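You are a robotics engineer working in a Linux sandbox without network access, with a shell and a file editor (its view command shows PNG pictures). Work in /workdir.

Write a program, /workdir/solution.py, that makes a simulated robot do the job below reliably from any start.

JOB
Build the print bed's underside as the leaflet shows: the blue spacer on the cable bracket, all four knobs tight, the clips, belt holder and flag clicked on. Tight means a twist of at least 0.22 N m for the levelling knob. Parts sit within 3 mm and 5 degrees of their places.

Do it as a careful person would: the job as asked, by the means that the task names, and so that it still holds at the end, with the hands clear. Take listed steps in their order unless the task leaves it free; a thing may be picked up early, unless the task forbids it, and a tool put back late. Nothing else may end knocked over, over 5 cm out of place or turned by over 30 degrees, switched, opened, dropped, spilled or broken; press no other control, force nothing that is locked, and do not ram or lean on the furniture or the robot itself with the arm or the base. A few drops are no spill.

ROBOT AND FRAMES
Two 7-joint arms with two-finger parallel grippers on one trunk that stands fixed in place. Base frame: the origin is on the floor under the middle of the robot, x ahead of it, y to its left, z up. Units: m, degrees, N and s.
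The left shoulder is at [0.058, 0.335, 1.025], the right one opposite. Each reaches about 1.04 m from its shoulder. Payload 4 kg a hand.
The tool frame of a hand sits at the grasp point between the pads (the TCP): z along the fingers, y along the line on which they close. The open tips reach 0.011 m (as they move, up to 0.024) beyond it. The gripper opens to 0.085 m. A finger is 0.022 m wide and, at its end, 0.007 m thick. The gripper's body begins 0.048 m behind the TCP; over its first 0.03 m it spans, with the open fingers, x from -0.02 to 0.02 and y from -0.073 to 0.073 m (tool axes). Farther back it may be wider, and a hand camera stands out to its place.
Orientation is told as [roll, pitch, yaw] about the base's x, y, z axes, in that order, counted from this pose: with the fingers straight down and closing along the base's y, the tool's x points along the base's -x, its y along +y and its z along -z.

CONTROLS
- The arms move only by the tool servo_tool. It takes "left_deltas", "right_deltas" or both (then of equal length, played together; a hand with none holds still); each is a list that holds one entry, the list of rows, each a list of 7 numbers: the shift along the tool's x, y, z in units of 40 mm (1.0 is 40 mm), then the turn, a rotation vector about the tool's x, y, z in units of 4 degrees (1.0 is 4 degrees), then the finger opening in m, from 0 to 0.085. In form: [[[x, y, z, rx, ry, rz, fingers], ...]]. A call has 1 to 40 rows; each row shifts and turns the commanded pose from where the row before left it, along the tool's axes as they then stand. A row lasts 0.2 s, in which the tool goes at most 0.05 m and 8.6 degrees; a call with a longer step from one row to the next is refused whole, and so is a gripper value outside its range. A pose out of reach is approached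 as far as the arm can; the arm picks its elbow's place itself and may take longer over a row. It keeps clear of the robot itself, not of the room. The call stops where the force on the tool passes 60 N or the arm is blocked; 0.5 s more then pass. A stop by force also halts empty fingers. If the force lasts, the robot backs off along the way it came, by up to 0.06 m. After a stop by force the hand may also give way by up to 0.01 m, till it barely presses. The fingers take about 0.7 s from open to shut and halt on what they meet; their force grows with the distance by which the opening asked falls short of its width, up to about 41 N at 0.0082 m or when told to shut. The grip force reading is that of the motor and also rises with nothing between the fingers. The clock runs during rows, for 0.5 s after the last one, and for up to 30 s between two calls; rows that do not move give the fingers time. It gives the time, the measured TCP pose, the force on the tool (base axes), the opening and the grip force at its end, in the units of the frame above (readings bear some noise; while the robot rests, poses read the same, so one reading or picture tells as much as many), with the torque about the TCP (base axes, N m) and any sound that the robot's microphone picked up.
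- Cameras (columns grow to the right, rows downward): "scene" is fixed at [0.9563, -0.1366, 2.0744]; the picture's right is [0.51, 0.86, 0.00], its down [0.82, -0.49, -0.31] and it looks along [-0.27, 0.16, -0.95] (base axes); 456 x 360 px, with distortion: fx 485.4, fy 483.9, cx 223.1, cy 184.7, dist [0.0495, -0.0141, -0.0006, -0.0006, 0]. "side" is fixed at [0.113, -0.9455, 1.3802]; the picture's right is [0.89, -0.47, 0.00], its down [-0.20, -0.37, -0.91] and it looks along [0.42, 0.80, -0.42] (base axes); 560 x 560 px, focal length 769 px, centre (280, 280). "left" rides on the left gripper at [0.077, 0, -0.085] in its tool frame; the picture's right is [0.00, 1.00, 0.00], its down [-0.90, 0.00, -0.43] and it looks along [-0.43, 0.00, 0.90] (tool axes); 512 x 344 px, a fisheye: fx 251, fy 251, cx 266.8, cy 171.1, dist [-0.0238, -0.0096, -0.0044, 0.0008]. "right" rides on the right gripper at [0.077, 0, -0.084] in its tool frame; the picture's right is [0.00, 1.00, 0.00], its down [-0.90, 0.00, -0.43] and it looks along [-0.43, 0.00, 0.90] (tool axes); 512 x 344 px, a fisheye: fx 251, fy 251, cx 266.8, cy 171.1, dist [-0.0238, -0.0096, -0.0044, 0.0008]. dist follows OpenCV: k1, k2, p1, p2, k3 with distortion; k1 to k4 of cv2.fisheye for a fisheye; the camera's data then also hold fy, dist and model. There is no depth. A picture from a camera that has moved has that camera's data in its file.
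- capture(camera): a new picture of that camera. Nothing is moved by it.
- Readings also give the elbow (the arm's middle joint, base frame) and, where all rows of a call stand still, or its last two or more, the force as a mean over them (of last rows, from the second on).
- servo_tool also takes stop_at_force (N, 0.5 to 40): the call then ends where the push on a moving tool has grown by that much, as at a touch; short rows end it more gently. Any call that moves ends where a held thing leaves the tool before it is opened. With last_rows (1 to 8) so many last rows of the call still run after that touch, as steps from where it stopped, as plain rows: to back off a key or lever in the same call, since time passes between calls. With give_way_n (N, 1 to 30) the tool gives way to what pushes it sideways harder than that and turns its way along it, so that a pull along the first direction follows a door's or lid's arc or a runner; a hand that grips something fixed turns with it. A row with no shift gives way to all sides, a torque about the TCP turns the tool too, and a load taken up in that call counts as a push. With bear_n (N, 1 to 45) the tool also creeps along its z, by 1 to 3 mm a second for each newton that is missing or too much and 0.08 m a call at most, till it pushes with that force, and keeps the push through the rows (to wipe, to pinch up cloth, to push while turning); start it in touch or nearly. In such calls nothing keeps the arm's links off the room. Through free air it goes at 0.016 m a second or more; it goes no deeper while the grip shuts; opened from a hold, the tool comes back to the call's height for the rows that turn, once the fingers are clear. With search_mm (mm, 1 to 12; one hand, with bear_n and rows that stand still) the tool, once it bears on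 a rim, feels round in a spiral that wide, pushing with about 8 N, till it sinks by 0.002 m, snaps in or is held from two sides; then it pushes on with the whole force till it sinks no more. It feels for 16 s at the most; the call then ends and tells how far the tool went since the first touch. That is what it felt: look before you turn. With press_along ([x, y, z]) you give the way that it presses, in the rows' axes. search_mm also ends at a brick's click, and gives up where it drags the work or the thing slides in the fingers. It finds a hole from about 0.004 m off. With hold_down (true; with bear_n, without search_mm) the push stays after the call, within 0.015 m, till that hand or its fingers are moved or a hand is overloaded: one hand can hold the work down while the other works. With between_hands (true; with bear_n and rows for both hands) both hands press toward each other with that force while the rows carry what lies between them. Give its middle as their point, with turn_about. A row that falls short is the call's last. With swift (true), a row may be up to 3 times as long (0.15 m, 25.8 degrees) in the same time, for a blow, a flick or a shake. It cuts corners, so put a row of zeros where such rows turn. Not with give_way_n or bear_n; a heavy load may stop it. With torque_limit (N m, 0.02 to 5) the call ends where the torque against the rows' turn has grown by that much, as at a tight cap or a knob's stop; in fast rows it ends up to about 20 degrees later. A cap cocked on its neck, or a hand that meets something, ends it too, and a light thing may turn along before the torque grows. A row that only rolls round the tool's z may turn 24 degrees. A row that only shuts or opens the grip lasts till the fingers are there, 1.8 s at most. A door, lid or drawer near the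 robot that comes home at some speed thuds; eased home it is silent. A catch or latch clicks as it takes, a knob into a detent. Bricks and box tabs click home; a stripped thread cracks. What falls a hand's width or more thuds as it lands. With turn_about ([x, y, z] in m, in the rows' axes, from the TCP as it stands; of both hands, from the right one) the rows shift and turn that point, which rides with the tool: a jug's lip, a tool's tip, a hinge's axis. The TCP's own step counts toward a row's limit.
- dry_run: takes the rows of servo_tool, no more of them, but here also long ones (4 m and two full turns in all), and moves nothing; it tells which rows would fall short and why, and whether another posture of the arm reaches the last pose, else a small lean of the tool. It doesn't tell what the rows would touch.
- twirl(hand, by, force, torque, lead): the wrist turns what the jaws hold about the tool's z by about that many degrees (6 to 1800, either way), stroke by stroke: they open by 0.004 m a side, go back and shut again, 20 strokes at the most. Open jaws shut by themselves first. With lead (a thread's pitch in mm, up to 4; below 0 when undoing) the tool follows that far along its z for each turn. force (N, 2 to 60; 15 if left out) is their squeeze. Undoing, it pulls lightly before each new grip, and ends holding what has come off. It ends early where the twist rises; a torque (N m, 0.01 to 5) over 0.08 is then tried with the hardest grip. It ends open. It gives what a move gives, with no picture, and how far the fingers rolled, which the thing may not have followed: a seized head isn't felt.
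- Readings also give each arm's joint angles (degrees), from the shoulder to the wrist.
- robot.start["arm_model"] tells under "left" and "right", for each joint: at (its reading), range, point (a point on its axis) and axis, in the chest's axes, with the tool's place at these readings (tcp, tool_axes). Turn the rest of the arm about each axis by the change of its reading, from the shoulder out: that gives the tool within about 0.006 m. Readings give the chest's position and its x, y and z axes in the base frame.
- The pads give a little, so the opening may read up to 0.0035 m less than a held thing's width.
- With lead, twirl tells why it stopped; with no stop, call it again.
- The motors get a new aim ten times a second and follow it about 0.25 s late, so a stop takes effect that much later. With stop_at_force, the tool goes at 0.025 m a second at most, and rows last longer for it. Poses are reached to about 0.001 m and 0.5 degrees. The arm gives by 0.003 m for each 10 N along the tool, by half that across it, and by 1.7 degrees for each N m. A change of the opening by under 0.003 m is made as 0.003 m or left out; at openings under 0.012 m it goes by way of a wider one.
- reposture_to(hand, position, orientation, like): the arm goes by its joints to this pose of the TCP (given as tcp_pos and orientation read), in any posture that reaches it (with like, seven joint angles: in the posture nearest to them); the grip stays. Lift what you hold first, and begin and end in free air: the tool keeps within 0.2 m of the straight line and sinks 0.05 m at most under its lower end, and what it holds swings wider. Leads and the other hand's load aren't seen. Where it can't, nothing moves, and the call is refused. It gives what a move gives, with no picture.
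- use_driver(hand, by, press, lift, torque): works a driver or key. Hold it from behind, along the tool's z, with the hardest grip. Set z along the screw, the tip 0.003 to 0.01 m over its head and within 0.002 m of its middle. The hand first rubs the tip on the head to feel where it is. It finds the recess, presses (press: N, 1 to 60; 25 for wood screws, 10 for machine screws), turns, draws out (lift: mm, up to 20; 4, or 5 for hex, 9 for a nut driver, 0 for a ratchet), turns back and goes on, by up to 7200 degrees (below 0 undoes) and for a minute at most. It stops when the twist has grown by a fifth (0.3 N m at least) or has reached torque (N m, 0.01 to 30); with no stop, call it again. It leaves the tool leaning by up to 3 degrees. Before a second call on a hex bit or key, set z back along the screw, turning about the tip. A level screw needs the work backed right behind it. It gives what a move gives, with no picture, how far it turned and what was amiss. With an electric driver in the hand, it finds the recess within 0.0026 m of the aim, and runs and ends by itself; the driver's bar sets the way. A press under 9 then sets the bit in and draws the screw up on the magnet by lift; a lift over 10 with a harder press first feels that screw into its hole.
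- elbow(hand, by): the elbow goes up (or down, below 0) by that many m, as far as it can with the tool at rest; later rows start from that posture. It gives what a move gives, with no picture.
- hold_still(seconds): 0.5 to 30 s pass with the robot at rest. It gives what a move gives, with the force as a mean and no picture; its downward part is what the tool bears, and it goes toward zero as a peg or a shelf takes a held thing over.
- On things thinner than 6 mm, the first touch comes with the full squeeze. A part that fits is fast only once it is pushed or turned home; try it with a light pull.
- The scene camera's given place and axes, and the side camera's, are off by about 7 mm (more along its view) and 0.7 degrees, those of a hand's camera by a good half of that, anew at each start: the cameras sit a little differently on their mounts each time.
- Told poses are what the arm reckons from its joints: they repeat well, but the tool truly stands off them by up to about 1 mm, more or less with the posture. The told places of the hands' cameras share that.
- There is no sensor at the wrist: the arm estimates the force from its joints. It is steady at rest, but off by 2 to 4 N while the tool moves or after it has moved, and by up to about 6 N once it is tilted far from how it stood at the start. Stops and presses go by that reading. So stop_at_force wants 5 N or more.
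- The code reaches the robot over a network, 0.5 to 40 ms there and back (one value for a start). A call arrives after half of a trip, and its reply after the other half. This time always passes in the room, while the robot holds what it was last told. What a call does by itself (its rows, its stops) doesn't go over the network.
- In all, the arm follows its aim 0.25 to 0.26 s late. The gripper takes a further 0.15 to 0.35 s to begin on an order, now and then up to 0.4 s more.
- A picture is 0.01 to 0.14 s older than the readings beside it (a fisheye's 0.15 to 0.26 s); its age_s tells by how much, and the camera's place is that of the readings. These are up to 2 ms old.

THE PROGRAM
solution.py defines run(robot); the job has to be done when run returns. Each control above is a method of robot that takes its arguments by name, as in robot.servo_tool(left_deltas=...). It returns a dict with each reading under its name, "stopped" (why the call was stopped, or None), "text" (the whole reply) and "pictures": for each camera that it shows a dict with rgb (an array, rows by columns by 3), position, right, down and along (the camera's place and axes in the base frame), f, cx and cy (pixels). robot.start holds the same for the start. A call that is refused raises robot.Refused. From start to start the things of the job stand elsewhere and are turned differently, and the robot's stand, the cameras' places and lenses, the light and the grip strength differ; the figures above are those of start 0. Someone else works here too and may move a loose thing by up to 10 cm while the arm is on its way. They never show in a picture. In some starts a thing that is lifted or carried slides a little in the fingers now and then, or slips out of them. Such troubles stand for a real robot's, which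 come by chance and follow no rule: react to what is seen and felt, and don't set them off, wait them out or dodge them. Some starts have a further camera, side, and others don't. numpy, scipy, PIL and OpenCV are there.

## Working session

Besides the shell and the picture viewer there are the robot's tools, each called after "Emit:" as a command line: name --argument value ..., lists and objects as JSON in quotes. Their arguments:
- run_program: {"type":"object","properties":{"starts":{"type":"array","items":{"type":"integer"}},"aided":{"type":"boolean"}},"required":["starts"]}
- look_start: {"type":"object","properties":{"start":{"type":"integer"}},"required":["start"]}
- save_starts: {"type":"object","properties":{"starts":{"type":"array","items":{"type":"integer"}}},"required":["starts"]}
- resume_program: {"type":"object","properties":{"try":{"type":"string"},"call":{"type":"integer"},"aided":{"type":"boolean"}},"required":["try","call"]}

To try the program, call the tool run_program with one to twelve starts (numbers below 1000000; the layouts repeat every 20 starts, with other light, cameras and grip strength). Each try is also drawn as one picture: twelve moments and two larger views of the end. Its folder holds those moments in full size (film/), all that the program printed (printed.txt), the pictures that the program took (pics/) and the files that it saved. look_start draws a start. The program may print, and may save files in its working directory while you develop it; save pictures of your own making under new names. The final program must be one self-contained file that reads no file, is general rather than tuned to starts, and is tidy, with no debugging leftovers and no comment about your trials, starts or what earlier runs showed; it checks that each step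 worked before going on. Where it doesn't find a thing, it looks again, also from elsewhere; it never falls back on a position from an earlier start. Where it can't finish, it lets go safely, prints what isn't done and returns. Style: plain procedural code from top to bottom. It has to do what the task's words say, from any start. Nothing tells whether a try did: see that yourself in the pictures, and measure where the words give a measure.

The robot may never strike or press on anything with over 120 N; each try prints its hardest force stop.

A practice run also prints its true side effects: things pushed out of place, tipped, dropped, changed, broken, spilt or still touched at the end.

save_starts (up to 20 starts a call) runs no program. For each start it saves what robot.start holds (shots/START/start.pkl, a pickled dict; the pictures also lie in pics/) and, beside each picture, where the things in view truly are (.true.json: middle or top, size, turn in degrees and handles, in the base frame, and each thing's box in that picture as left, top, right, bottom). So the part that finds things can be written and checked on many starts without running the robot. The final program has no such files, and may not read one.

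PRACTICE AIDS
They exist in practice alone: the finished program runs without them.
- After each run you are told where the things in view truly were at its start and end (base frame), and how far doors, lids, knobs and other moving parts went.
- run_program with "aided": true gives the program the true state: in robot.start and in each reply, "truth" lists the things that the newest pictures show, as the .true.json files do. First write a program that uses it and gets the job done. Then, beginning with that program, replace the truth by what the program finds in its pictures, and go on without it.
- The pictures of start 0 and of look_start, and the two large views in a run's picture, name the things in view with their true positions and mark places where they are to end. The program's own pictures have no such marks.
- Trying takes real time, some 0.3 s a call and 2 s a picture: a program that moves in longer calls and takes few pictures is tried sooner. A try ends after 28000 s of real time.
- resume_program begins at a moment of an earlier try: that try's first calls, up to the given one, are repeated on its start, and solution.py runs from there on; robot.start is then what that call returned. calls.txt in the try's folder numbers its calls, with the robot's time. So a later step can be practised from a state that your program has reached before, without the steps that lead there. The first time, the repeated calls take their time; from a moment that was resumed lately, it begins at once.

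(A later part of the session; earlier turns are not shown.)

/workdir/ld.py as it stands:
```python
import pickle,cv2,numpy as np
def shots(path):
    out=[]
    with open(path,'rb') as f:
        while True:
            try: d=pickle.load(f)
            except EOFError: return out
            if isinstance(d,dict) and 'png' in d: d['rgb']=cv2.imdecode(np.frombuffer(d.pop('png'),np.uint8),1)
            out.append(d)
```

```bash
cd /workdir && wc -l src/*.py && cat build.py
```

```text
   75 src/a_head.py
  140 src/b_models.py
  325 src/c_vision.py
  158 src/d_motion.py
  610 src/e_job.py
   60 src/z_dev.py
 1368 total
"""build.py [final | RUN STEP]"""
import sys,re,pickle,glob
from ld import shots
src=''.join(open(f).read() for f in sorted(glob.glob('src/[a-y]_*.py')))
if sys.argv[1:]==['final']:
    src=''.join(l.replace('#FINAL ','') for l in src.splitlines(True) if not l.rstrip().endswith('#DEV'))
else:
    src+=open('src/z_dev.py').read()
    if len(sys.argv)>2:
        st=[s for s in shots(f'runs/{sys.argv[1]}/states.pkl') if len(s[1]['fitted'])==int(sys.argv[2])][0]
        src=src.replace('RESUME = None',f'RESUME = "{pickle.dumps(st).hex()}"'); print('resume at call',st[0])
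    for f in sys.argv[3:]: src+=open(f).read()
open('solution.py','w').write(src); compile(src,'solution.py','exec'); print(len(src.splitlines()),'lines')
```

```bash
cd /workdir && cat src/a_head.py src/b_models.py src/z_dev.py
```

```text
"""Builds the underside of a print bed from its kit, in the order of the leaflet.

Every part is found in the hand cameras' pictures by its colour and then placed exactly by fitting the edges
of a model of it. The parts' sizes are in mm; everything else is in m, degrees and N, in the base frame.
"""
from itertools import permutations, product

import cv2
import numpy as np
from scipy.spatial.transform import Rotation

UP = np.array([0.0, 0.0, 1.0])
FINGERS_DOWN = np.diag([-1.0, 1.0, -1.0])
HANDS = ("left", "right")


class Setback(Exception):
    """Something went wrong with a part, and it has to be looked for and taken anew."""


class GiveUp(Exception):
    """A step can't be finished."""


# ---------------------------------------------------------------- poses

def turn(x=0.0, y=0.0, z=0.0):
    return Rotation.from_euler("xyz", [x, y, z], degrees=True).as_matrix()


def spin(vector):
    return Rotation.from_rotvec(vector, degrees=True).as_matrix()


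def spin_of(axes):
    return Rotation.from_matrix(axes).as_rotvec(degrees=True)


def frame(origin=(0, 0, 0), axes=np.eye(3)):
    pose = np.eye(4)
    pose[:3, :3], pose[:3, 3] = axes, origin
    return pose


def inverse(pose):
    return np.linalg.inv(pose)


def apply(pose, points):
    return np.asarray(points) @ pose[:3, :3].T + pose[:3, 3]


def shifted(pose, by):
    return frame(by) @ pose


def raised(pose, by):
    return shifted(pose, UP * by)


def length(vectors):
    return np.linalg.norm(vectors, axis=-1)


def wrap(angle, period=360):
    return (angle + period / 2) % period - period / 2


def yaw_of(axes):
    return np.degrees(np.arctan2(axes[1, 0] - axes[0, 1], axes[0, 0] + axes[1, 1]))


def tilt_of(axes):
    return np.degrees(np.arccos(np.clip(axes[2, 2], -1, 1)))


# ---------------------------------------------------------------- models of the parts

def prism(outline, low, high, curved=False, pose=np.eye(4)):
    """A convex solid, or a flat mark where low equals high. Each edge names its two corners and two faces."""
    outline = np.array(outline, float)
    n = len(outline)
    corners = np.vstack([np.c_[outline, np.full(n, low)], np.c_[outline, np.full(n, high)]])
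    sides = np.roll(outline, -1, 0) - outline
    normals = np.vstack([np.c_[sides[:, 1], -sides[:, 0], np.zeros(n)] / length(sides)[:, None], -UP, UP])
    corners, normals = apply(pose, corners) / 1000, normals @ pose[:3, :3].T
    edges = [(n + i, n + (i + 1) % n, n + 1 if low == high else i, n + 1, False) for i in range(n)]
    if low != high:
        edges += [(i, (i + 1) % n, i, n, False) for i in range(n)]
        edges += [(i, n + i, (i - 1) % n, i, curved) for i in range(n)]
    return {"corners": corners, "normals": normals, "edges": edges, "mark": low == high,
            "offsets": (normals * corners[[*range(n), 0, n]]).sum(1)}


def box(xs, ys, low, high):
    (x0, x1), (y0, y1) = sorted(xs), sorted(ys)
    return prism([(x0, y0), (x1, y0), (x1, y1), (x0, y1)], low, high)


def block(half_x, half_y, low, high, x=0, y=0):
    return box((x - half_x, x + half_x), (y - half_y, y + half_y), low, high)


def disc(radius, low, high, x=0, y=0, pose=np.eye(4)):
    angles = np.radians(np.arange(0, 360, 12 if radius > 12 else 15 if radius > 4 else 30))
    return prism(np.c_[x + radius * np.cos(angles), y + radius * np.sin(angles)], low, high, True, pose)


def shaded(mark, shade):
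    """The mark, known to be darker (-1) or brighter (1) than what lies around it."""
    return {**mark, "shade": shade}


def make_model(solids):
    """Points along all edges that lie on the outside, with their directions and the normals beside them."""
    rows = []
    for solid in solids:
        for i, j, a, b, curved in solid["edges"]:
            start, span = solid["corners"][i], solid["corners"][j] - solid["corners"][i]
            count = int(np.clip(round(length(span) / 0.0012), 1, 50))
            points = start + np.outer((np.arange(count) + 0.5) / count, span)
            for other in solids:
                if other is not solid and not other["mark"] and not solid["mark"]:
                    points = points[(points @ other["normals"].T - other["offsets"]).max(1) > 5e-5]
            edge = [*span / length(span), *solid["normals"][a], *solid["normals"][b], curved, solid.get("shade", 0)]
            rows += [[*point, *edge] for point in points]
    rows, solids = np.array(rows), [solid for solid in solids if not solid["mark"]]
    corners = np.vstack([solid["corners"] for solid in solids])
    return {"points": rows[:, :3], "along": rows[:, 3:6], "face_a": rows[:, 6:9], "face_b": rows[:, 9:12],
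            "curved": rows[:, 12] > 0, "shade": rows[:, 13], "solids": solids, "corners": corners,
            "middle": (corners.min(0) + corners.max(0)) / 2}


BOTH = (-1, 1)
SCREWS = [(75, 75), (75, -75), (-75, 75), (-75, -75)]       # the first stands beside the terminal block
SEATS = [(26, 37.1), (-26, 37.1), (0, -37.1)]
FLAG_TAB = (-39.1, -24.1)
BED_TOP, SCREW_TOP = 4.0, 32.0
SHEET_SIDE = 0.1752


def carriage_solids():
    solids = [block(48.3, 56.3, 0, 4), block(10, 3.3, 4, 12.2), block(3.4, 5.8, 4, 12, *FLAG_TAB)]
    tip = [(106.1 + 9 * np.cos(a), 9 * np.sin(a)) for a in np.radians(np.linspace(-90, 90, 9))]
    for x, y in SCREWS:
        arm = frame(axes=turn(z=np.degrees(np.arctan2(y, x))))
        solids += [prism([(55, -9), *tip, (55, 9)], 0, 4, True, arm), disc(2.8, 4, 4, x, y)]
    for x, y in SEATS:
        solids.append(block(18, 13, 4, 5.5, x, y))
        for side in BOTH:
            solids += [block(1.7, 8.8, 5.5, 9.5, x + side * 16.3, y), block(9.5, 1.65, 5.5, 11.5, x, y + side * 11.35)]
            solids += [block(1.5, 1.65, 4, 11.5, x + end * 8, y + side * 14.65) for end in BOTH]
    return solids


def tip_reach(gap):
    """How far the finger tips lie beyond the TCP at this opening."""
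    return np.sqrt(0.05715 ** 2 - (gap / 2 - 0.0055) ** 2) - 0.03295


def gripper_solids(gap):
    """A generous hull of what the gripper hides."""
    half, tip = gap * 500, tip_reach(gap) * 1000
    solids = [block(40, 70, -120, -46)]
    for side in BOTH:
        solids += [box((-11.8, 11.8), (side * (half + 0.1), side * (half + 8)), tip - 40, tip + 0.8),
                   box((-12, 12), (side * (half + 6), side * (half + 15)), tip - 40, tip - 4),
                   box((-20, 20), (side * min(half, 12), side * (half + 45)), tip - 75, tip - 33)]
    return solids


SOLIDS = {
    "bed": [shaded(block(87.6, 87.6, 4.1, 4.1), -1), shaded(block(9, 14.3, 4.1, 4.1), 1),
            shaded(box((9, 84.8), (-5.5, 5.5), 4.1, 4.1), 1), box((72, 87), (26, 52), 4.1, 15)]
           + [disc(2.2, 4.1, SCREW_TOP, x, y) for x, y in SCREWS],
    "cable bracket": [box((-10, 42), (-10, 10), 4, 7.7), box((16.2, 42), (-10, 10), 0, 4), disc(2.6, 7.7, 7.7)]
                     + [box((20.4, 42), (5 * side, 10 * side), 7.7, 17.6) for side in BOTH],
    "blue spacer": [disc(7.9, 0, 13.8), disc(2.7, 13.8, 13.8)],
    "red spacer": [disc(7.9, 0, 18), disc(2.7, 18, 18)],
    "carriage": carriage_solids(),
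    "knob": [disc(17.5, 6.2, 16), disc(6, 0, 6.2), disc(3, 16, 16)],
    "bearing": [disc(9.45, -14.4, 14.4, pose=frame((0, 0, 9.5), turn(y=90)))]
               + [disc(7.5, 14.4, 14.4, pose=frame((0, 0, 9.5), turn(y=90 * side))) for side in BOTH],
    "clip": [block(5.95, 16.5, 22, 25.4)] + [block(5.95, 1.5, 0, 22, 0, 15 * side) for side in BOTH],
    "flag": [block(7.4, 9.9, 0, 14), block(1.4, 9.9, 14, 26)],
    "belt holder": [block(14.9, 7.9, 0, 12.4)] + [block(14.9, 3.3, 12.4, 20.1, 0, 4.6 * side) for side in BOTH],
}
MODELS = {kind: make_model(solids) for kind, solids in SOLIDS.items()}


# period: the turn after which a part looks the same (0: round). The fingers take it at 'grip', closing at the angle
# 'across' to its y, with their lowest corner 'low' above its foot. It can first touch 'entry' above its place.
PARTS = {
    "cable bracket": {"colour": "teal", "period": 360, "grip": (28, 0), "width": 20, "low": 3.5, "entry": 28},
    "blue spacer": {"colour": "blue", "period": 0, "width": 15.8, "low": 5, "entry": 24},
    "red spacer": {"colour": "brick", "period": 0, "width": 15.8, "low": 5, "entry": 28},
    "carriage": {"colour": "pale", "period": 360, "width": 6.6, "low": 5.3, "entry": 10},
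    "knob": {"colour": "red", "period": 0, "width": 35, "low": 5.5, "entry": 2},
    "bearing": {"colour": "pale", "period": 180, "across": 90, "width": 29, "low": 5.5, "entry": 6, "raised": 1.5},
    "clip": {"colour": "orange", "period": 180, "width": 33, "low": 11.5, "entry": 8.5, "clicks": True},
    "flag": {"colour": "pale", "period": 180, "width": 20, "low": 4, "entry": 8, "clicks": True},
    "belt holder": {"colour": "yellow", "period": 180, "across": 90, "width": 30, "low": 5, "entry": 8, "clicks": True},
}

# The ways in which a part can lie, as turns about x and y, each with the period of its look from above.
RESTS = {
    "cable bracket": [((0, 0), 360), ((90, 0), 360), ((-90, 0), 360), ((180, 0), 360)],
    "blue spacer": [((0, 0), 1), ((90, 0), 180)],
    "red spacer": [((0, 0), 1), ((90, 0), 180)],
    "knob": [((0, 0), 1), ((180, 0), 1), ((90, 0), 360)],
    "bearing": [((0, 0), 180), ((0, 90), 1)],
    "clip": [((0, 0), 180), ((180, 0), 180), ((0, 90), 360), ((90, 0), 360)],
    "flag": [((0, 0), 180), ((0, 90), 360), ((90, 0), 360)],
    "belt holder": [((0, 0), 180), ((180, 0), 180), ((90, 0), 360), ((0, 90), 360)],
}

import pickle
LF = open('log.txt', 'w')
DEV = {'n': 0, 'shots': []}


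def log(*a):
    LF.write(' '.join(str(x) for x in a) + '\n'); LF.flush()


def mm(v):
    return np.round(np.array(v) * 1000, 1).tolist()


def pstr(P):
    return f"{mm(P[:3,3])} rpy {np.round(Rotation.from_matrix(P[:3,:3]).as_euler('xyz',degrees=True),1).tolist()}"


def dev_call(job, control, a, r):
    DEV['n'] += 1
    if control in ('capture',):
        return
    hs = [h for h in HANDS if h + '_deltas' in a or a.get('hand') == h] or ['left']
    S = job['now']
    extra = {k: v for k, v in r.items() if k not in ('text', 'pictures', 'truth', 'stopped', 'time_s', 'chest position', 'chest axes') and not k.startswith(('left_', 'right_', 'stopped')) and 'allow a turn' not in k}
    opts = {k: v for k, v in a.items() if not k.endswith('_deltas') and k not in ('hand', 'press_along')}
    for h in hs:
        log(f"  [{DEV['n']}] t{S['time_s']} {h[0]}", '' if control == 'servo_tool' else control, len(a[h + '_deltas'][0]) if h + '_deltas' in a else '', opts or '', mm(S[h + '_tcp_pos']), S[h + '_orientation'], 'F', S[h + '_contact_force'], 'Tz', S[h + '_torque'][2], 'g', round(S[h + '_finger_gap'] * 1000, 1), S[h + '_finger_force'], 'q7', round(S[h + '_joint angles'][6]), 'STOP ' + r['stopped'][:90] if r['stopped'] else '', extra or '')


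def dev_shot(shot, job=None):
    shot['n'] = DEV['n']
    log('   shot', DEV['n'], shot['hand'])
    d = {k: v for k, v in shot.items() if k not in ('tone', 'hsv', 'clear', 'rgb')}
    d['png'] = cv2.imencode('.png', shot['rgb'])[1].tobytes()
    if job:
        d['job'] = {k: job.get(k) for k in ('held', 'bed', 'fitted', 'loose', 'mount')}
    with open('shots.pkl', 'ab') as f:
        pickle.dump(d, f)


def dev_truth(job, *names):
    if 'truth' in job['robot'].start:
        r = call(job, 'capture', camera='scene')
        log('    truth', [(t['name'], t['centre'], t['yaw'], t['tilt']) for t in r.get('truth', []) if any(n.split()[-1] in t['name'] for n in names)])


def dev_save(job):
    with open('states.pkl', 'ab') as f:
        pickle.dump((DEV['n'], {k: v for k, v in job.items() if k not in ('robot', 'now')}), f)


RESUME = None


def dev_resume(job):
    if RESUME:
        n, state = pickle.loads(bytes.fromhex(RESUME))
        job.update(state); DEV['n'] = n
        return STEPS[len(job['fitted']):]
```

```bash
cd /workdir && cat src/c_vision.py
```

```text
# ---------------------------------------------------------------- seeing

REACHES = (8, 8, 5, 5, 3, 3, 2, 2, 2)       # px searched across an edge, round by round
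COLOURS = {     # hues, saturations, least brightness
    "red": ((-14, 9), (0.48, 1), 0.2), "brick": ((8, 18.5), (0.58, 1), 0.15), "orange": ((17, 27.5), (0.62, 1), 0.18),
    "amber": ((26, 42), (0.6, 1), 0.3), "yellow": ((37, 60), (0.57, 1), 0.18), "teal": ((164, 200), (0.3, 1), 0.12),
    "blue": ((204, 240), (0.36, 1), 0.12), "pale": ((0, 360), (0, 0.31), 0.25),
}


def project(shot, points):
    local = (np.asarray(points) - shot["camera"][:3, 3]) @ shot["camera"][:3, :3]
    radius = np.hypot(local[..., 0], local[..., 1]) + 1e-12
    angle = np.arctan2(radius, local[..., 2])
    bent = angle * np.polyval([*shot["dist"][::-1], 1], np.minimum(angle, 1.4) ** 2)
    return local[..., :2] * (bent / radius)[..., None] * [shot["f"], shot["fy"]] + [shot["cx"], shot["cy"]]


def project_with_slopes(shot, points):
    pixels = project(shot, points)
    return pixels, (project(shot, points[:, None] + np.eye(3) * 1e-5) - pixels[:, None]) / 1e-5


def cast(shot, pixels, height):
    """Where the rays through these pixels meet the level plane at this height."""
    flat = (np.asarray(pixels, float) - [shot["cx"], shot["cy"]]) / [shot["f"], shot["fy"]]
    angle = bent = length(flat)[..., None] + 1e-12
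    for _ in range(8):
        angle = bent / np.polyval([*shot["dist"][::-1], 1], angle ** 2)
    rays = np.concatenate([flat / bent * np.sin(angle), np.cos(angle)], -1) @ shot["camera"][:3, :3].T
    eye = shot["camera"][:3, 3]
    return eye + rays * (height - eye[2]) / np.minimum(rays[..., 2:], -0.05)


def in_picture(shot, pixels, margin=8):
    height, width = shot["rgb"].shape[:2]
    return ((pixels > margin) & (pixels < [width - margin, height - margin])).all(-1) & (
        length(pixels - [shot["cx"], shot["cy"]]) < 245 - margin)


def behind(points, eye, solids):
    """Which of the points these solids hide from the eye."""
    hidden = np.zeros(len(points), bool)
    for solid in solids:
        rate = (eye - points) @ solid["normals"].T
        share = (solid["offsets"] - 1e-4 - points @ solid["normals"].T) / np.where(abs(rate) < 1e-12, 1e-12, rate)
        hidden |= np.where(rate < 0, share, 0).max(1).clip(0) < np.where(rate >= 0, share, 1).min(1).clip(None, 1)
    return hidden


def edges_in_view(shot, kind, pose, others):
    """Which of the model's edge points the camera sees past the fingers and the other things."""
    model, eye = MODELS[kind], shot["camera"][:3, 3]
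    sight = apply(inverse(pose), eye) - model["points"]
    front_a, front_b = (sight * model["face_a"]).sum(1) > 0, (sight * model["face_b"]).sum(1) > 0
    shown = np.where(model["curved"], front_a != front_b, front_a | front_b)
    index = np.flatnonzero(shown & in_picture(shot, project(shot, apply(pose, model["points"]))))
    screens = [(gripper_solids(shot["gap"]), shot["tool"]), (model["solids"], pose)]
    for solids, place in screens + [(MODELS[other]["solids"], place) for other, place in others]:
        back = inverse(place)
        index = index[~behind(apply(back @ pose, model["points"][index]), apply(back, eye), solids)]
    return index


def across_edges(slopes, along):
    """The direction in the picture across each edge; on a mark it points outward."""
    across = np.einsum("nk,nkj->nj", along, slopes)[:, ::-1] * [-1, 1]
    return across / (length(across)[:, None] + 1e-9)


def edge_offsets(shot, kind, pose, index, reach):
    """Searches across the edges for the picture's own: the points, pixels to go, pixels per m and weights."""
    model = MODELS[kind]
    points, along = apply(pose, model["points"][index]), model["along"][index] @ pose[:3, :3].T
    pixels, slopes = project_with_slopes(shot, points)
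    across = across_edges(slopes, along)
    tangent = across[:, ::-1] * [1, -1]
    steps = np.arange(-reach - 1, reach + 1.01, 0.25)
    line = pixels[:, None] + steps[:, None] * across[:, None]
    profile = sum(cv2.remap(shot["tone"], (line + k * tangent[:, None]).astype(np.float32), None, cv2.INTER_CUBIC)
                  for k in (-1, 0, 1)) / 3
    change, steps = profile[:, 6:] - profile[:, :-6], steps[4:-4]
    contrast = length(change) * (change.sum(2) * model["shade"][index, None] <= 0)
    before, here, after = contrast[:, :-2], contrast[:, 1:-1], contrast[:, 2:]
    merit = ((here >= before) & (here > after)) * np.sqrt(here) * np.exp(-(steps / reach) ** 2)
    best = np.arange(len(points)), merit.argmax(1)
    fine = (before[best] - after[best]) / np.minimum(before[best] - 2 * here[best] + after[best], -1e-9)
    weight = np.clip((here[best] - 0.025) / 0.08, 0, 1) * (merit[best] > 0)
    return points, steps[best[1]] + fine.clip(-1, 1) / 8, np.einsum("nj,nkj->nk", across, slopes), weight


def rigid_slopes(points, slopes, about):
    """Pixels per mm and per degree of a small rigid move, given in the frame 'about'."""
    turning = np.cross(points - about[:3, 3], slopes)
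    return np.c_[slopes @ about[:3, :3] / 1000, np.radians(turning @ about[:3, :3])]


def small_move(amounts, about):
    return about @ frame(amounts[:3] / 1000, spin(amounts[3:])) @ inverse(about)


def robust(offsets, weight, reach):
    return weight / (1 + (4 * offsets / (reach + 1)) ** 2) ** 2


def fit(shot, kind, guess, about, slack, others=(), reaches=REACHES):
    """Moves the part until its edges lie on the picture's.

    slack is how far the guess is likely to be off, in mm and degrees in the frame 'about'.
    Gives the pose and the share of the part's edges that the picture bears out.
    """
    amounts, stiffness, pose, support = np.zeros(6), np.diag(1 / np.square(slack)), guess, 0.0
    for count, reach in enumerate(reaches):
        if count % 3 == 0:
            index = edges_in_view(shot, kind, pose, others)
        if len(index) < 15:
            return guess, 0.0
        points, offsets, slopes, weight = edge_offsets(shot, kind, pose, index, reach)
        support = float(np.mean(weight * np.exp(-(offsets / 0.9) ** 2)))
        slopes, weight = rigid_slopes(points, slopes, pose @ inverse(guess) @ about), robust(offsets, weight, reach)
        amounts += np.linalg.solve(slopes.T * weight @ slopes + stiffness,
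                                   slopes.T * weight @ offsets - stiffness @ amounts)
        pose = small_move(amounts, about) @ guess
    return pose, support


def grid(side, step, heights=(0,)):
    ticks = np.arange(-side, side + step / 2, step)
    return np.array(list(product(ticks, ticks, heights)))


def sweep(shot, kind, guess, shifts, others=()):
    """Tries the part at each of these shifts. Gives the pose whose edges show most strongly, and how strongly."""
    model, index = MODELS[kind], edges_in_view(shot, kind, guess, others)
    if len(index) < 15:
        return guess, 0.0
    index = index[::len(index) // 150 + 1]
    points = apply(guess, model["points"][index])
    across = across_edges(project_with_slopes(shot, points)[1], model["along"][index] @ guess[:3, :3].T)
    pixels = project(shot, points + shifts[:, None]).astype(np.float32)
    ahead, back = (cv2.remap(shot["tone"], pixels + np.float32(side * across), None, cv2.INTER_LINEAR,
                             borderMode=cv2.BORDER_REPLICATE) for side in (1.2, -1.2))
    contrast = length(ahead - back) * ((ahead - back).sum(2) * model["shade"][index] <= 0)
    strength = np.minimum(contrast / 0.25, 1).mean(1)
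    return shifted(guess, shifts[strength.argmax()]), float(strength.max())


def fit_widely(shot, kind, guess, others=(), shifts=grid(0.018, 0.002, np.arange(-0.02, 0.021, 0.004))):
    """Fits the bed or the carriage from a rough guess."""
    guess = sweep(shot, kind, guess, shifts, others)[0]
    return fit(shot, kind, guess, guess, [8, 8, 8, 0.3, 0.3, 4], others)


def level(pose, height=None):
    """The pose without its tilt."""
    return frame([*pose[:2, 3], pose[2, 3] if height is None else height], turn(z=yaw_of(pose)))


def calibrate(shots):
    """Finds how each camera truly sits on its hand from views of the bed. Gives that and the bed's pose."""
    slack = np.r_[[3, 3, 6, 0.3, 0.3, 0.3] * 2, 30, 30, 30, 0.05, 0.05, 10, ([0.35] * 3 + [0.06] * 3) * len(shots)]
    amounts, stiffness, first = np.zeros(len(slack)), np.diag(slack ** -2.0), level(shots[-1]["bed"])
    marks = MODELS["bed"]["points"][::20]
    for reach in (0, 0, 0, 4, 3, 3, 2, 2, 2, None):
        mounts = {hand: small_move(amounts[6 * k:6 * k + 6], np.eye(4)) for k, hand in enumerate(HANDS)}
        bed = small_move(amounts[12:18], first) @ first
        if reach is None:
            return mounts, level(bed)
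        normal, pull = stiffness.copy(), -stiffness @ amounts
        for k, shot in enumerate(shots):
            own, mount = slice(18 + 6 * k, 24 + 6 * k), 6 * HANDS.index(shot["hand"])
            view = {**shot, "camera": small_move(amounts[own], shot["tool"]) @ shot["told"] @ mounts[shot["hand"]]}
            if reach:
                index = edges_in_view(view, "bed", bed, [])
                points, offsets, slopes, weight = edge_offsets(view, "bed", bed, index, reach)
                weight = robust(offsets, weight, reach)
            else:
                pixels, slopes = project_with_slopes(view, apply(bed, marks))
                offsets = (project(shot, apply(shot["bed"], marks)) - pixels).ravel()
                points, slopes, weight = apply(bed, marks).repeat(2, 0), slopes.swapaxes(1, 2).reshape(-1, 3), 1.0
            rows = np.zeros((len(points), len(slack)))
            rows[:, mount:mount + 6] = -rigid_slopes(points, slopes, view["camera"])
            rows[:, 12:18] = rigid_slopes(points, slopes, bed)
            rows[:, own] = -rigid_slopes(points, slopes, shot["tool"])
            normal, pull = normal + rows.T * weight @ rows, pull + rows.T * weight @ offsets
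        amounts += np.linalg.solve(normal, pull)


def develop(shot, mount):
    """Adds to a picture what the searches need."""
    shot["told"] = frame(shot["position"], np.array([shot["right"], shot["down"], shot["along"]]).T)
    shot["camera"] = shot["told"] @ mount
    shot["tone"] = (shot["rgb"].astype(np.float32) / 255 + 0.04) ** 0.7
    shot["hsv"] = cv2.cvtColor(cv2.GaussianBlur(shot["rgb"].astype(np.float32) / 255, (0, 0), 0.7), cv2.COLOR_RGB2HSV)
    fingers = cover(shot, gripper_solids(shot["gap"])[1:], shot["tool"], np.zeros(shot["rgb"].shape[:2], np.uint8))
    shot["clear"] = (fingers == 0) & in_picture(shot, np.indices(fingers.shape)[::-1].transpose(1, 2, 0), 2)
    return shot


def cover(shot, solids, pose, canvas, corner=(0, 0)):
    """Fills in what the solids cover of the picture, on a canvas that begins at this corner of it."""
    for solid in solids:
        pixels = (project(shot, apply(pose, solid["corners"])) - corner).clip(-2000, 2000)
        cv2.fillConvexPoly(canvas, cv2.convexHull(np.int32(pixels * 16)), 1, cv2.LINE_8, 4)
    return canvas


def colour_mask(shot, colour):
    hues, saturations, darkest = COLOURS[colour]
    hue, saturation, value = shot["hsv"].transpose(2, 0, 1)
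    mask = ((hue - hues[0]) % 360 <= hues[1] - hues[0]) & (value > darkest) & shot["clear"]
    mask &= (saturation >= saturations[0]) & (saturation <= saturations[1])
    return cv2.morphologyEx(np.uint8(mask), cv2.MORPH_OPEN, np.ones((3, 3))) > 0


def blobs(mask, least=20):
    """Each patch of the mask, as a mask of its own and as its pixels."""
    count, labels, stats, _ = cv2.connectedComponentsWithStats(np.uint8(mask), connectivity=4)
    patches = [labels == k for k in range(1, count) if stats[k, cv2.CC_STAT_AREA] >= least]
    return [(patch, np.argwhere(patch)[:, ::-1]) for patch in patches]


def spot_bed(shot):
    """The bed, known by the tape on its dark sheet, whose size in the picture tells how far off it is."""
    best, eye, value = (None, 0.0), shot["camera"][:3, 3], shot["hsv"][..., 2]
    for tape, tape_pixels in blobs(colour_mask(shot, "amber"), 40):
        near, far = (cv2.dilate(np.uint8(tape), np.ones((size, size))) > 0 for size in (7, 15))
        dark = (value < 0.55 * np.median(value[tape])) & shot["clear"]
        if dark[far & ~near].mean() < 0.5:
            continue
        dark = cv2.morphologyEx(np.uint8(dark | near), cv2.MORPH_OPEN, np.ones((7, 7)))
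        for sheet, pixels in blobs(dark, 1000):
            if sheet[tape].any():
                flat = cast(shot, pixels, eye[2] - 1)[:, :2] - eye[:2]
                middle, sides, angle = cv2.minAreaRect(np.float32(flat))
                x, y = cast(shot, tape_pixels, eye[2] - 1)[:, :2].mean(0) - eye[:2] - middle
                angle += 90 * round((np.degrees(np.arctan2(y, x)) - angle) / 90)
                for drop in SHEET_SIDE / np.array([np.mean(sides), min(sides) * 0.95]):
                    guess = frame(eye + np.r_[middle, -1] * drop - UP * BED_TOP / 1000, turn(z=angle))
                    best = max(best, fit_widely(shot, "bed", guess), key=lambda found: found[1])
    return best


def spot_carriage(shot, floor):
    """The carriage, known by the triangle of its three bearing seats."""
    seats = [cast(shot, pixels.mean(0), floor + 0.018) for _, pixels in blobs(colour_mask(shot, "teal"), 40)]
    model, best = np.array(SEATS) / 1000, (None, 0.0)
    for triple in permutations(seats[:10], 3):
        found = np.array(triple)[:, :2]
        a, b = (model - model.mean(0)) @ [1, 1j], (found - found.mean(0)) @ [1, 1j]
        way = np.vdot(a, b) / abs(np.vdot(a, b))
        if abs(a * way - b).max() < 0.011:
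            axes = turn(z=np.angle(way, deg=True))
            guess = frame([*found.mean(0) - axes[:2, :2] @ model.mean(0), floor + 0.011], axes)
            best = max(best, fit_widely(shot, "carriage", guess), key=lambda found: found[1])
    return [("carriage", *best)] if best[1] > 0.35 else []


def resting(kind, axes, middle, floor):
    """The pose of a part that lies so turned on the floor, with its middle over this point."""
    corners = MODELS[kind]["corners"] @ axes.T
    return frame([*(middle - axes @ MODELS[kind]["middle"])[:2], floor - corners[:, 2].min()], axes)


def middle_of(kind, pose):
    return apply(pose, MODELS[kind]["middle"])


def overlap(shot, kind, pose, patch, centre, size):
    """How well the part's outline agrees with the patch, from 0 to 1."""
    corner = np.maximum(np.int32(centre) - size, 0)
    window = slice(corner[1], corner[1] + 2 * size), slice(corner[0], corner[0] + 2 * size)
    seen = patch[window]
    drawn = cover(shot, MODELS[kind]["solids"], pose, np.zeros(seen.shape, np.uint8), corner) > 0
    both = (drawn & seen).sum()
    return both / (patch.sum() + (drawn & (shot["clear"][window] | seen)).sum() - both)


def explain(shot, kind, patch, pixels, floor_at):
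    """The resting pose of this kind of part that explains the patch best, and how well it does so."""
    centre, model = pixels.mean(0), MODELS[kind]
    floor = floor_at(cast(shot, centre, floor_at(None) + 0.015))
    scale = shot["f"] / length(cast(shot, centre, floor) - shot["camera"][:3, 3])
    span = length(np.ptp(model["corners"], axis=0)) * scale
    if scale < 500 or not 0.06 < len(pixels) / span ** 2 < 0.8:
        return 0.0, None
    guesses = []
    for rest, period in RESTS[kind]:
        for yaw in range(0, period, 15):
            axes = turn(z=yaw) @ turn(*rest)
            height = middle_of(kind, resting(kind, axes, UP, floor))[2]
            pose = resting(kind, axes, cast(shot, centre, height), floor)
            guesses.append((overlap(shot, kind, pose, patch, centre, int(span)), rest, pose))
    guesses.sort(key=lambda guess: -guess[0])
    best, tried = (0.0, None), []
    for share, rest, guess in guesses:
        if share < max(0.35, guesses[0][0] - 0.15) or len(tried) == 5:
            break
        if tried.count(rest) < 2:
            tried.append(rest)
            slack = [5, 5, PARTS[kind].get("raised", 0.3), 0.1, 0.1, 12]
            pose, support = fit(shot, kind, guess, frame(middle_of(kind, guess)), slack, reaches=REACHES[2:])
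            merit = (overlap(shot, kind, pose, patch, centre, int(span)) + support) / 2 - 0.04 * any(rest)
            best = max(best, (merit, pose), key=lambda found: found[0])
    return best


def spot(shot, colour, floor_at, fitted=(), within=None):
    """The loose parts of this colour in the picture, as (kind, pose, merit). within is a point and a distance."""
    taken = np.zeros(shot["clear"].shape, np.uint8)
    for kind, pose in fitted:
        if kind == "carriage" and colour == "teal" or PARTS[kind]["colour"] == colour:
            cover(shot, MODELS[kind]["solids"], pose, taken)
    found = []
    for patch, pixels in blobs(colour_mask(shot, colour) & (cv2.dilate(taken, np.ones((5, 5))) == 0)):
        if within and length((cast(shot, pixels.mean(0), within[0][2]) - within[0])[:2]) > within[1]:
            continue
        kinds = [kind for kind in RESTS if PARTS[kind]["colour"] == colour]
        merit, pose, kind = max(((*explain(shot, kind, patch, pixels, floor_at), kind) for kind in kinds),
                                key=lambda found: found[0])
        if merit > 0.45:
            found.append((kind, pose, merit))
    return found
```

```bash
cd /workdir && cat src/d_motion.py
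```

```text
# ---------------------------------------------------------------- moving the arms

SIDE = {"left": 1, "right": -1}
WRIST_TO_TCP = 0.3095
ARM_REACH = 0.726
TWIST_RANGE = (18, 295)     # of a hand's camera, away from pointing at its shoulder, within the last joint's range
CAMERA_PLACE, CAMERA_VIEW = np.array([0.077, 0, -0.085]), np.array([-0.43, 0, 0.903])


def call(job, control, **arguments):
    reply = getattr(job["robot"], control)(**arguments)
    job["now"] = {**job["now"], **reply}
    job["heard"] += str(reply.get("heard", ""))
    dev_call(job, control, arguments, reply)  #DEV
    return reply


def tool_pose(job, hand):
    return frame(job["now"][hand + "_tcp_pos"], turn(*job["now"][hand + "_orientation"]) @ FINGERS_DOWN)


def hand_axes(yaw, pitch=0.0, roll=0.0):
    return turn(roll, pitch, yaw) @ FINGERS_DOWN


def stretch(job, hand, pose):
    return length(apply(pose, -WRIST_TO_TCP * UP) - job["shoulder"][hand])


def bearing_to(job, hand, pose):
    x, y, _ = apply(pose, -WRIST_TO_TCP * UP) - job["shoulder"][hand]
    return np.degrees(np.arctan2(y, x))


def twist(job, hand, pose):
    return SIDE[hand] * (yaw_of(pose[:3, :3] @ FINGERS_DOWN) - bearing_to(job, hand, pose)) % 360


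def reachable(job, hand, pose):
    return stretch(job, hand, pose) <= ARM_REACH and TWIST_RANGE[0] <= twist(job, hand, pose) <= TWIST_RANGE[1]


def leaned(job, hand, pose, pivot, limit=ARM_REACH):
    """The pose, leaned about the pivot toward the shoulder as far as the arm's reach needs it."""
    axis = np.cross(pivot - job["shoulder"][hand], UP)
    for angle in np.arange(0, 45, 0.5):
        leaning = frame(pivot, spin(axis / length(axis) * angle)) @ frame(-pivot) @ pose
        if stretch(job, hand, leaning) <= limit:
            break
    return leaning


def way_between(job, hand, start, goal, step):
    """Poses on a straight line to the goal. The hand turns the way round that its last joint allows."""
    rough = 160 - job["now"][hand + "_joint angles"][6]
    twists = [rough + wrap(twist(job, hand, start) - rough), twist(job, hand, goal)]
    yaws = [bearing_to(job, hand, pose) + SIDE[hand] * t for pose, t in zip((start, goal), twists)]
    if length(spin_of(start[:3, :3].T @ goal[:3, :3])) < 15:
        yaws[1] = yaws[0] + wrap(yaws[1] - yaws[0])
    leans = [spin_of(pose[:3, :3] @ hand_axes(yaw).T) for pose, yaw in zip((start, goal), yaws)]
    swing = np.hypot(yaws[1] - yaws[0], length(leans[1] - leans[0]))
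    count = int(np.ceil(max(length(goal[:3, 3] - start[:3, 3]) / step, swing / 7.8, 1)))
    limit = max(ARM_REACH, stretch(job, hand, start), stretch(job, hand, goal)) + 0.001
    poses = []
    for share in np.arange(1, count + 1) / count:
        place = start[:3, 3] + share * (goal[:3, 3] - start[:3, 3])
        axes = spin(leans[0] + share * (leans[1] - leans[0])) @ hand_axes(yaws[0] + share * (yaws[1] - yaws[0]))
        poses.append(leaned(job, hand, frame(place, axes), place, limit))
    return poses


def rows_through(poses, start, opening):
    rows = []
    for last, pose in zip([start, *poses], poses):
        change = inverse(last) @ pose
        shift, turning = change[:3, 3], spin_of(change[:3, :3])
        only_rolls = length(shift) < 1e-6 and length(turning[:2]) < 1e-3
        count = int(max(length(shift) / 0.049, length(turning) / (23.9 if only_rolls else 8.5))) + 1
        for k in range(count):
            row = np.r_[spin(turning * k / count).T @ shift / 0.04, turning / 4] / count
            rows.append([*row.round(5).tolist(), opening])
    return rows


def play(job, hand, poses, **options):
    """Runs the hand through these poses. Returns why it was stopped, or None.

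    The rows go on from the commanded pose, which isn't told. job["aim"] keeps track of it.
    """
    rows, aim = rows_through(poses, job["aim"][hand], job["opening"][hand]), poses[-1]
    for first in range(0, len(rows), 40):
        reply = call(job, "servo_tool", **{hand + "_deltas": [rows[first:first + 40]]}, **options)
        if reply["stopped"]:
            break
    reached = tool_pose(job, hand)
    miss = inverse(aim) @ reached
    shift, turning = miss[:3, 3], spin_of(miss[:3, :3])
    lost_track = reply["stopped"] or "bear_n" in options or length(shift) > 0.003 or length(turning) > 2.5
    job["aim"][hand] = reached if lost_track else aim @ frame(shift * 0.3, spin(turning * 0.3))
    if job["held"] and job["now"][hand + "_finger_gap"] < (PARTS[job["held"][0]]["width"] - 4.6) / 1000:
        raise Setback("it slipped out of the fingers")
    return reply["stopped"]


def move(job, hand, goal, step=0.035, rest=0, **options):
    return play(job, hand, way_between(job, hand, job["aim"][hand], goal, step) + [goal] * rest, **options)


def set_fingers(job, hand, opening):
    job["opening"][hand] = opening
    play(job, hand, [job["aim"][hand]] * 2)


def travel(job, hand, goal, height, rest=0):
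    """Goes up until the TCP is at this height, across and down to the goal."""
    for _ in range(3):
        poses = [job["aim"][hand]]
        if length((goal - poses[0])[:2, 3]) > 0.004 or length(spin_of(goal[:3, :3].T @ poses[0][:3, :3])) > 6:
            rise, fall = height - poses[0][2, 3], height - goal[2, 3]
            if rise > 0:
                top = raised(poses[0], rise)
                poses += way_between(job, hand, poses[0], leaned(job, hand, top, top[:3, 3]), 0.015)
                poses.append(poses[-1])
            if fall > 0:
                top = raised(goal, fall)
                poses += way_between(job, hand, poses[-1], leaned(job, hand, top, top[:3, 3]), 0.04)
                poses.append(poses[-1])
            step = 0.012 if fall > 0 else 0.04
        else:
            step = 0.012
        stopped = play(job, hand, poses[1:] + way_between(job, hand, poses[-1], goal, step) + [goal] * rest)
        if not stopped and length((tool_pose(job, hand) - goal)[:3, 3]) < 0.003:
            return
        if stopped and "left the tool" not in stopped:
            break
    raise Setback("the hand didn't get where it was to go")


def push(job, hand, force, **options):
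    """Presses down with this force. The push leans toward the shoulder, since the loaded arm gives outward."""
    aim = job["aim"][hand]
    inward = (job["shoulder"][hand] - aim[:3, 3]) * [1, 1, 0]
    way = inward / length(inward) * (0 if options else 0.27) - UP
    along = aim[:3, :3].T @ way / length(way)
    return play(job, hand, [aim] * (3 if options else 6), bear_n=force, press_along=along.tolist(), **options)


def view_pose(job, hand, target, distance, yaw, pitch=0.0):
    """The pose from which the hand's camera looks at the target."""
    axes = hand_axes(yaw, pitch)
    return leaned(job, hand, frame(target - axes @ (CAMERA_VIEW * distance + CAMERA_PLACE), axes), target, 0.72)


def ready_pose(job, hand):
    """Drawn back from the table, with all of it in the camera's view."""
    return frame(job["shoulder"][hand] + [0.42, -0.06 * SIDE[hand], 0.0], hand_axes(15 * SIDE[hand], -15))
```

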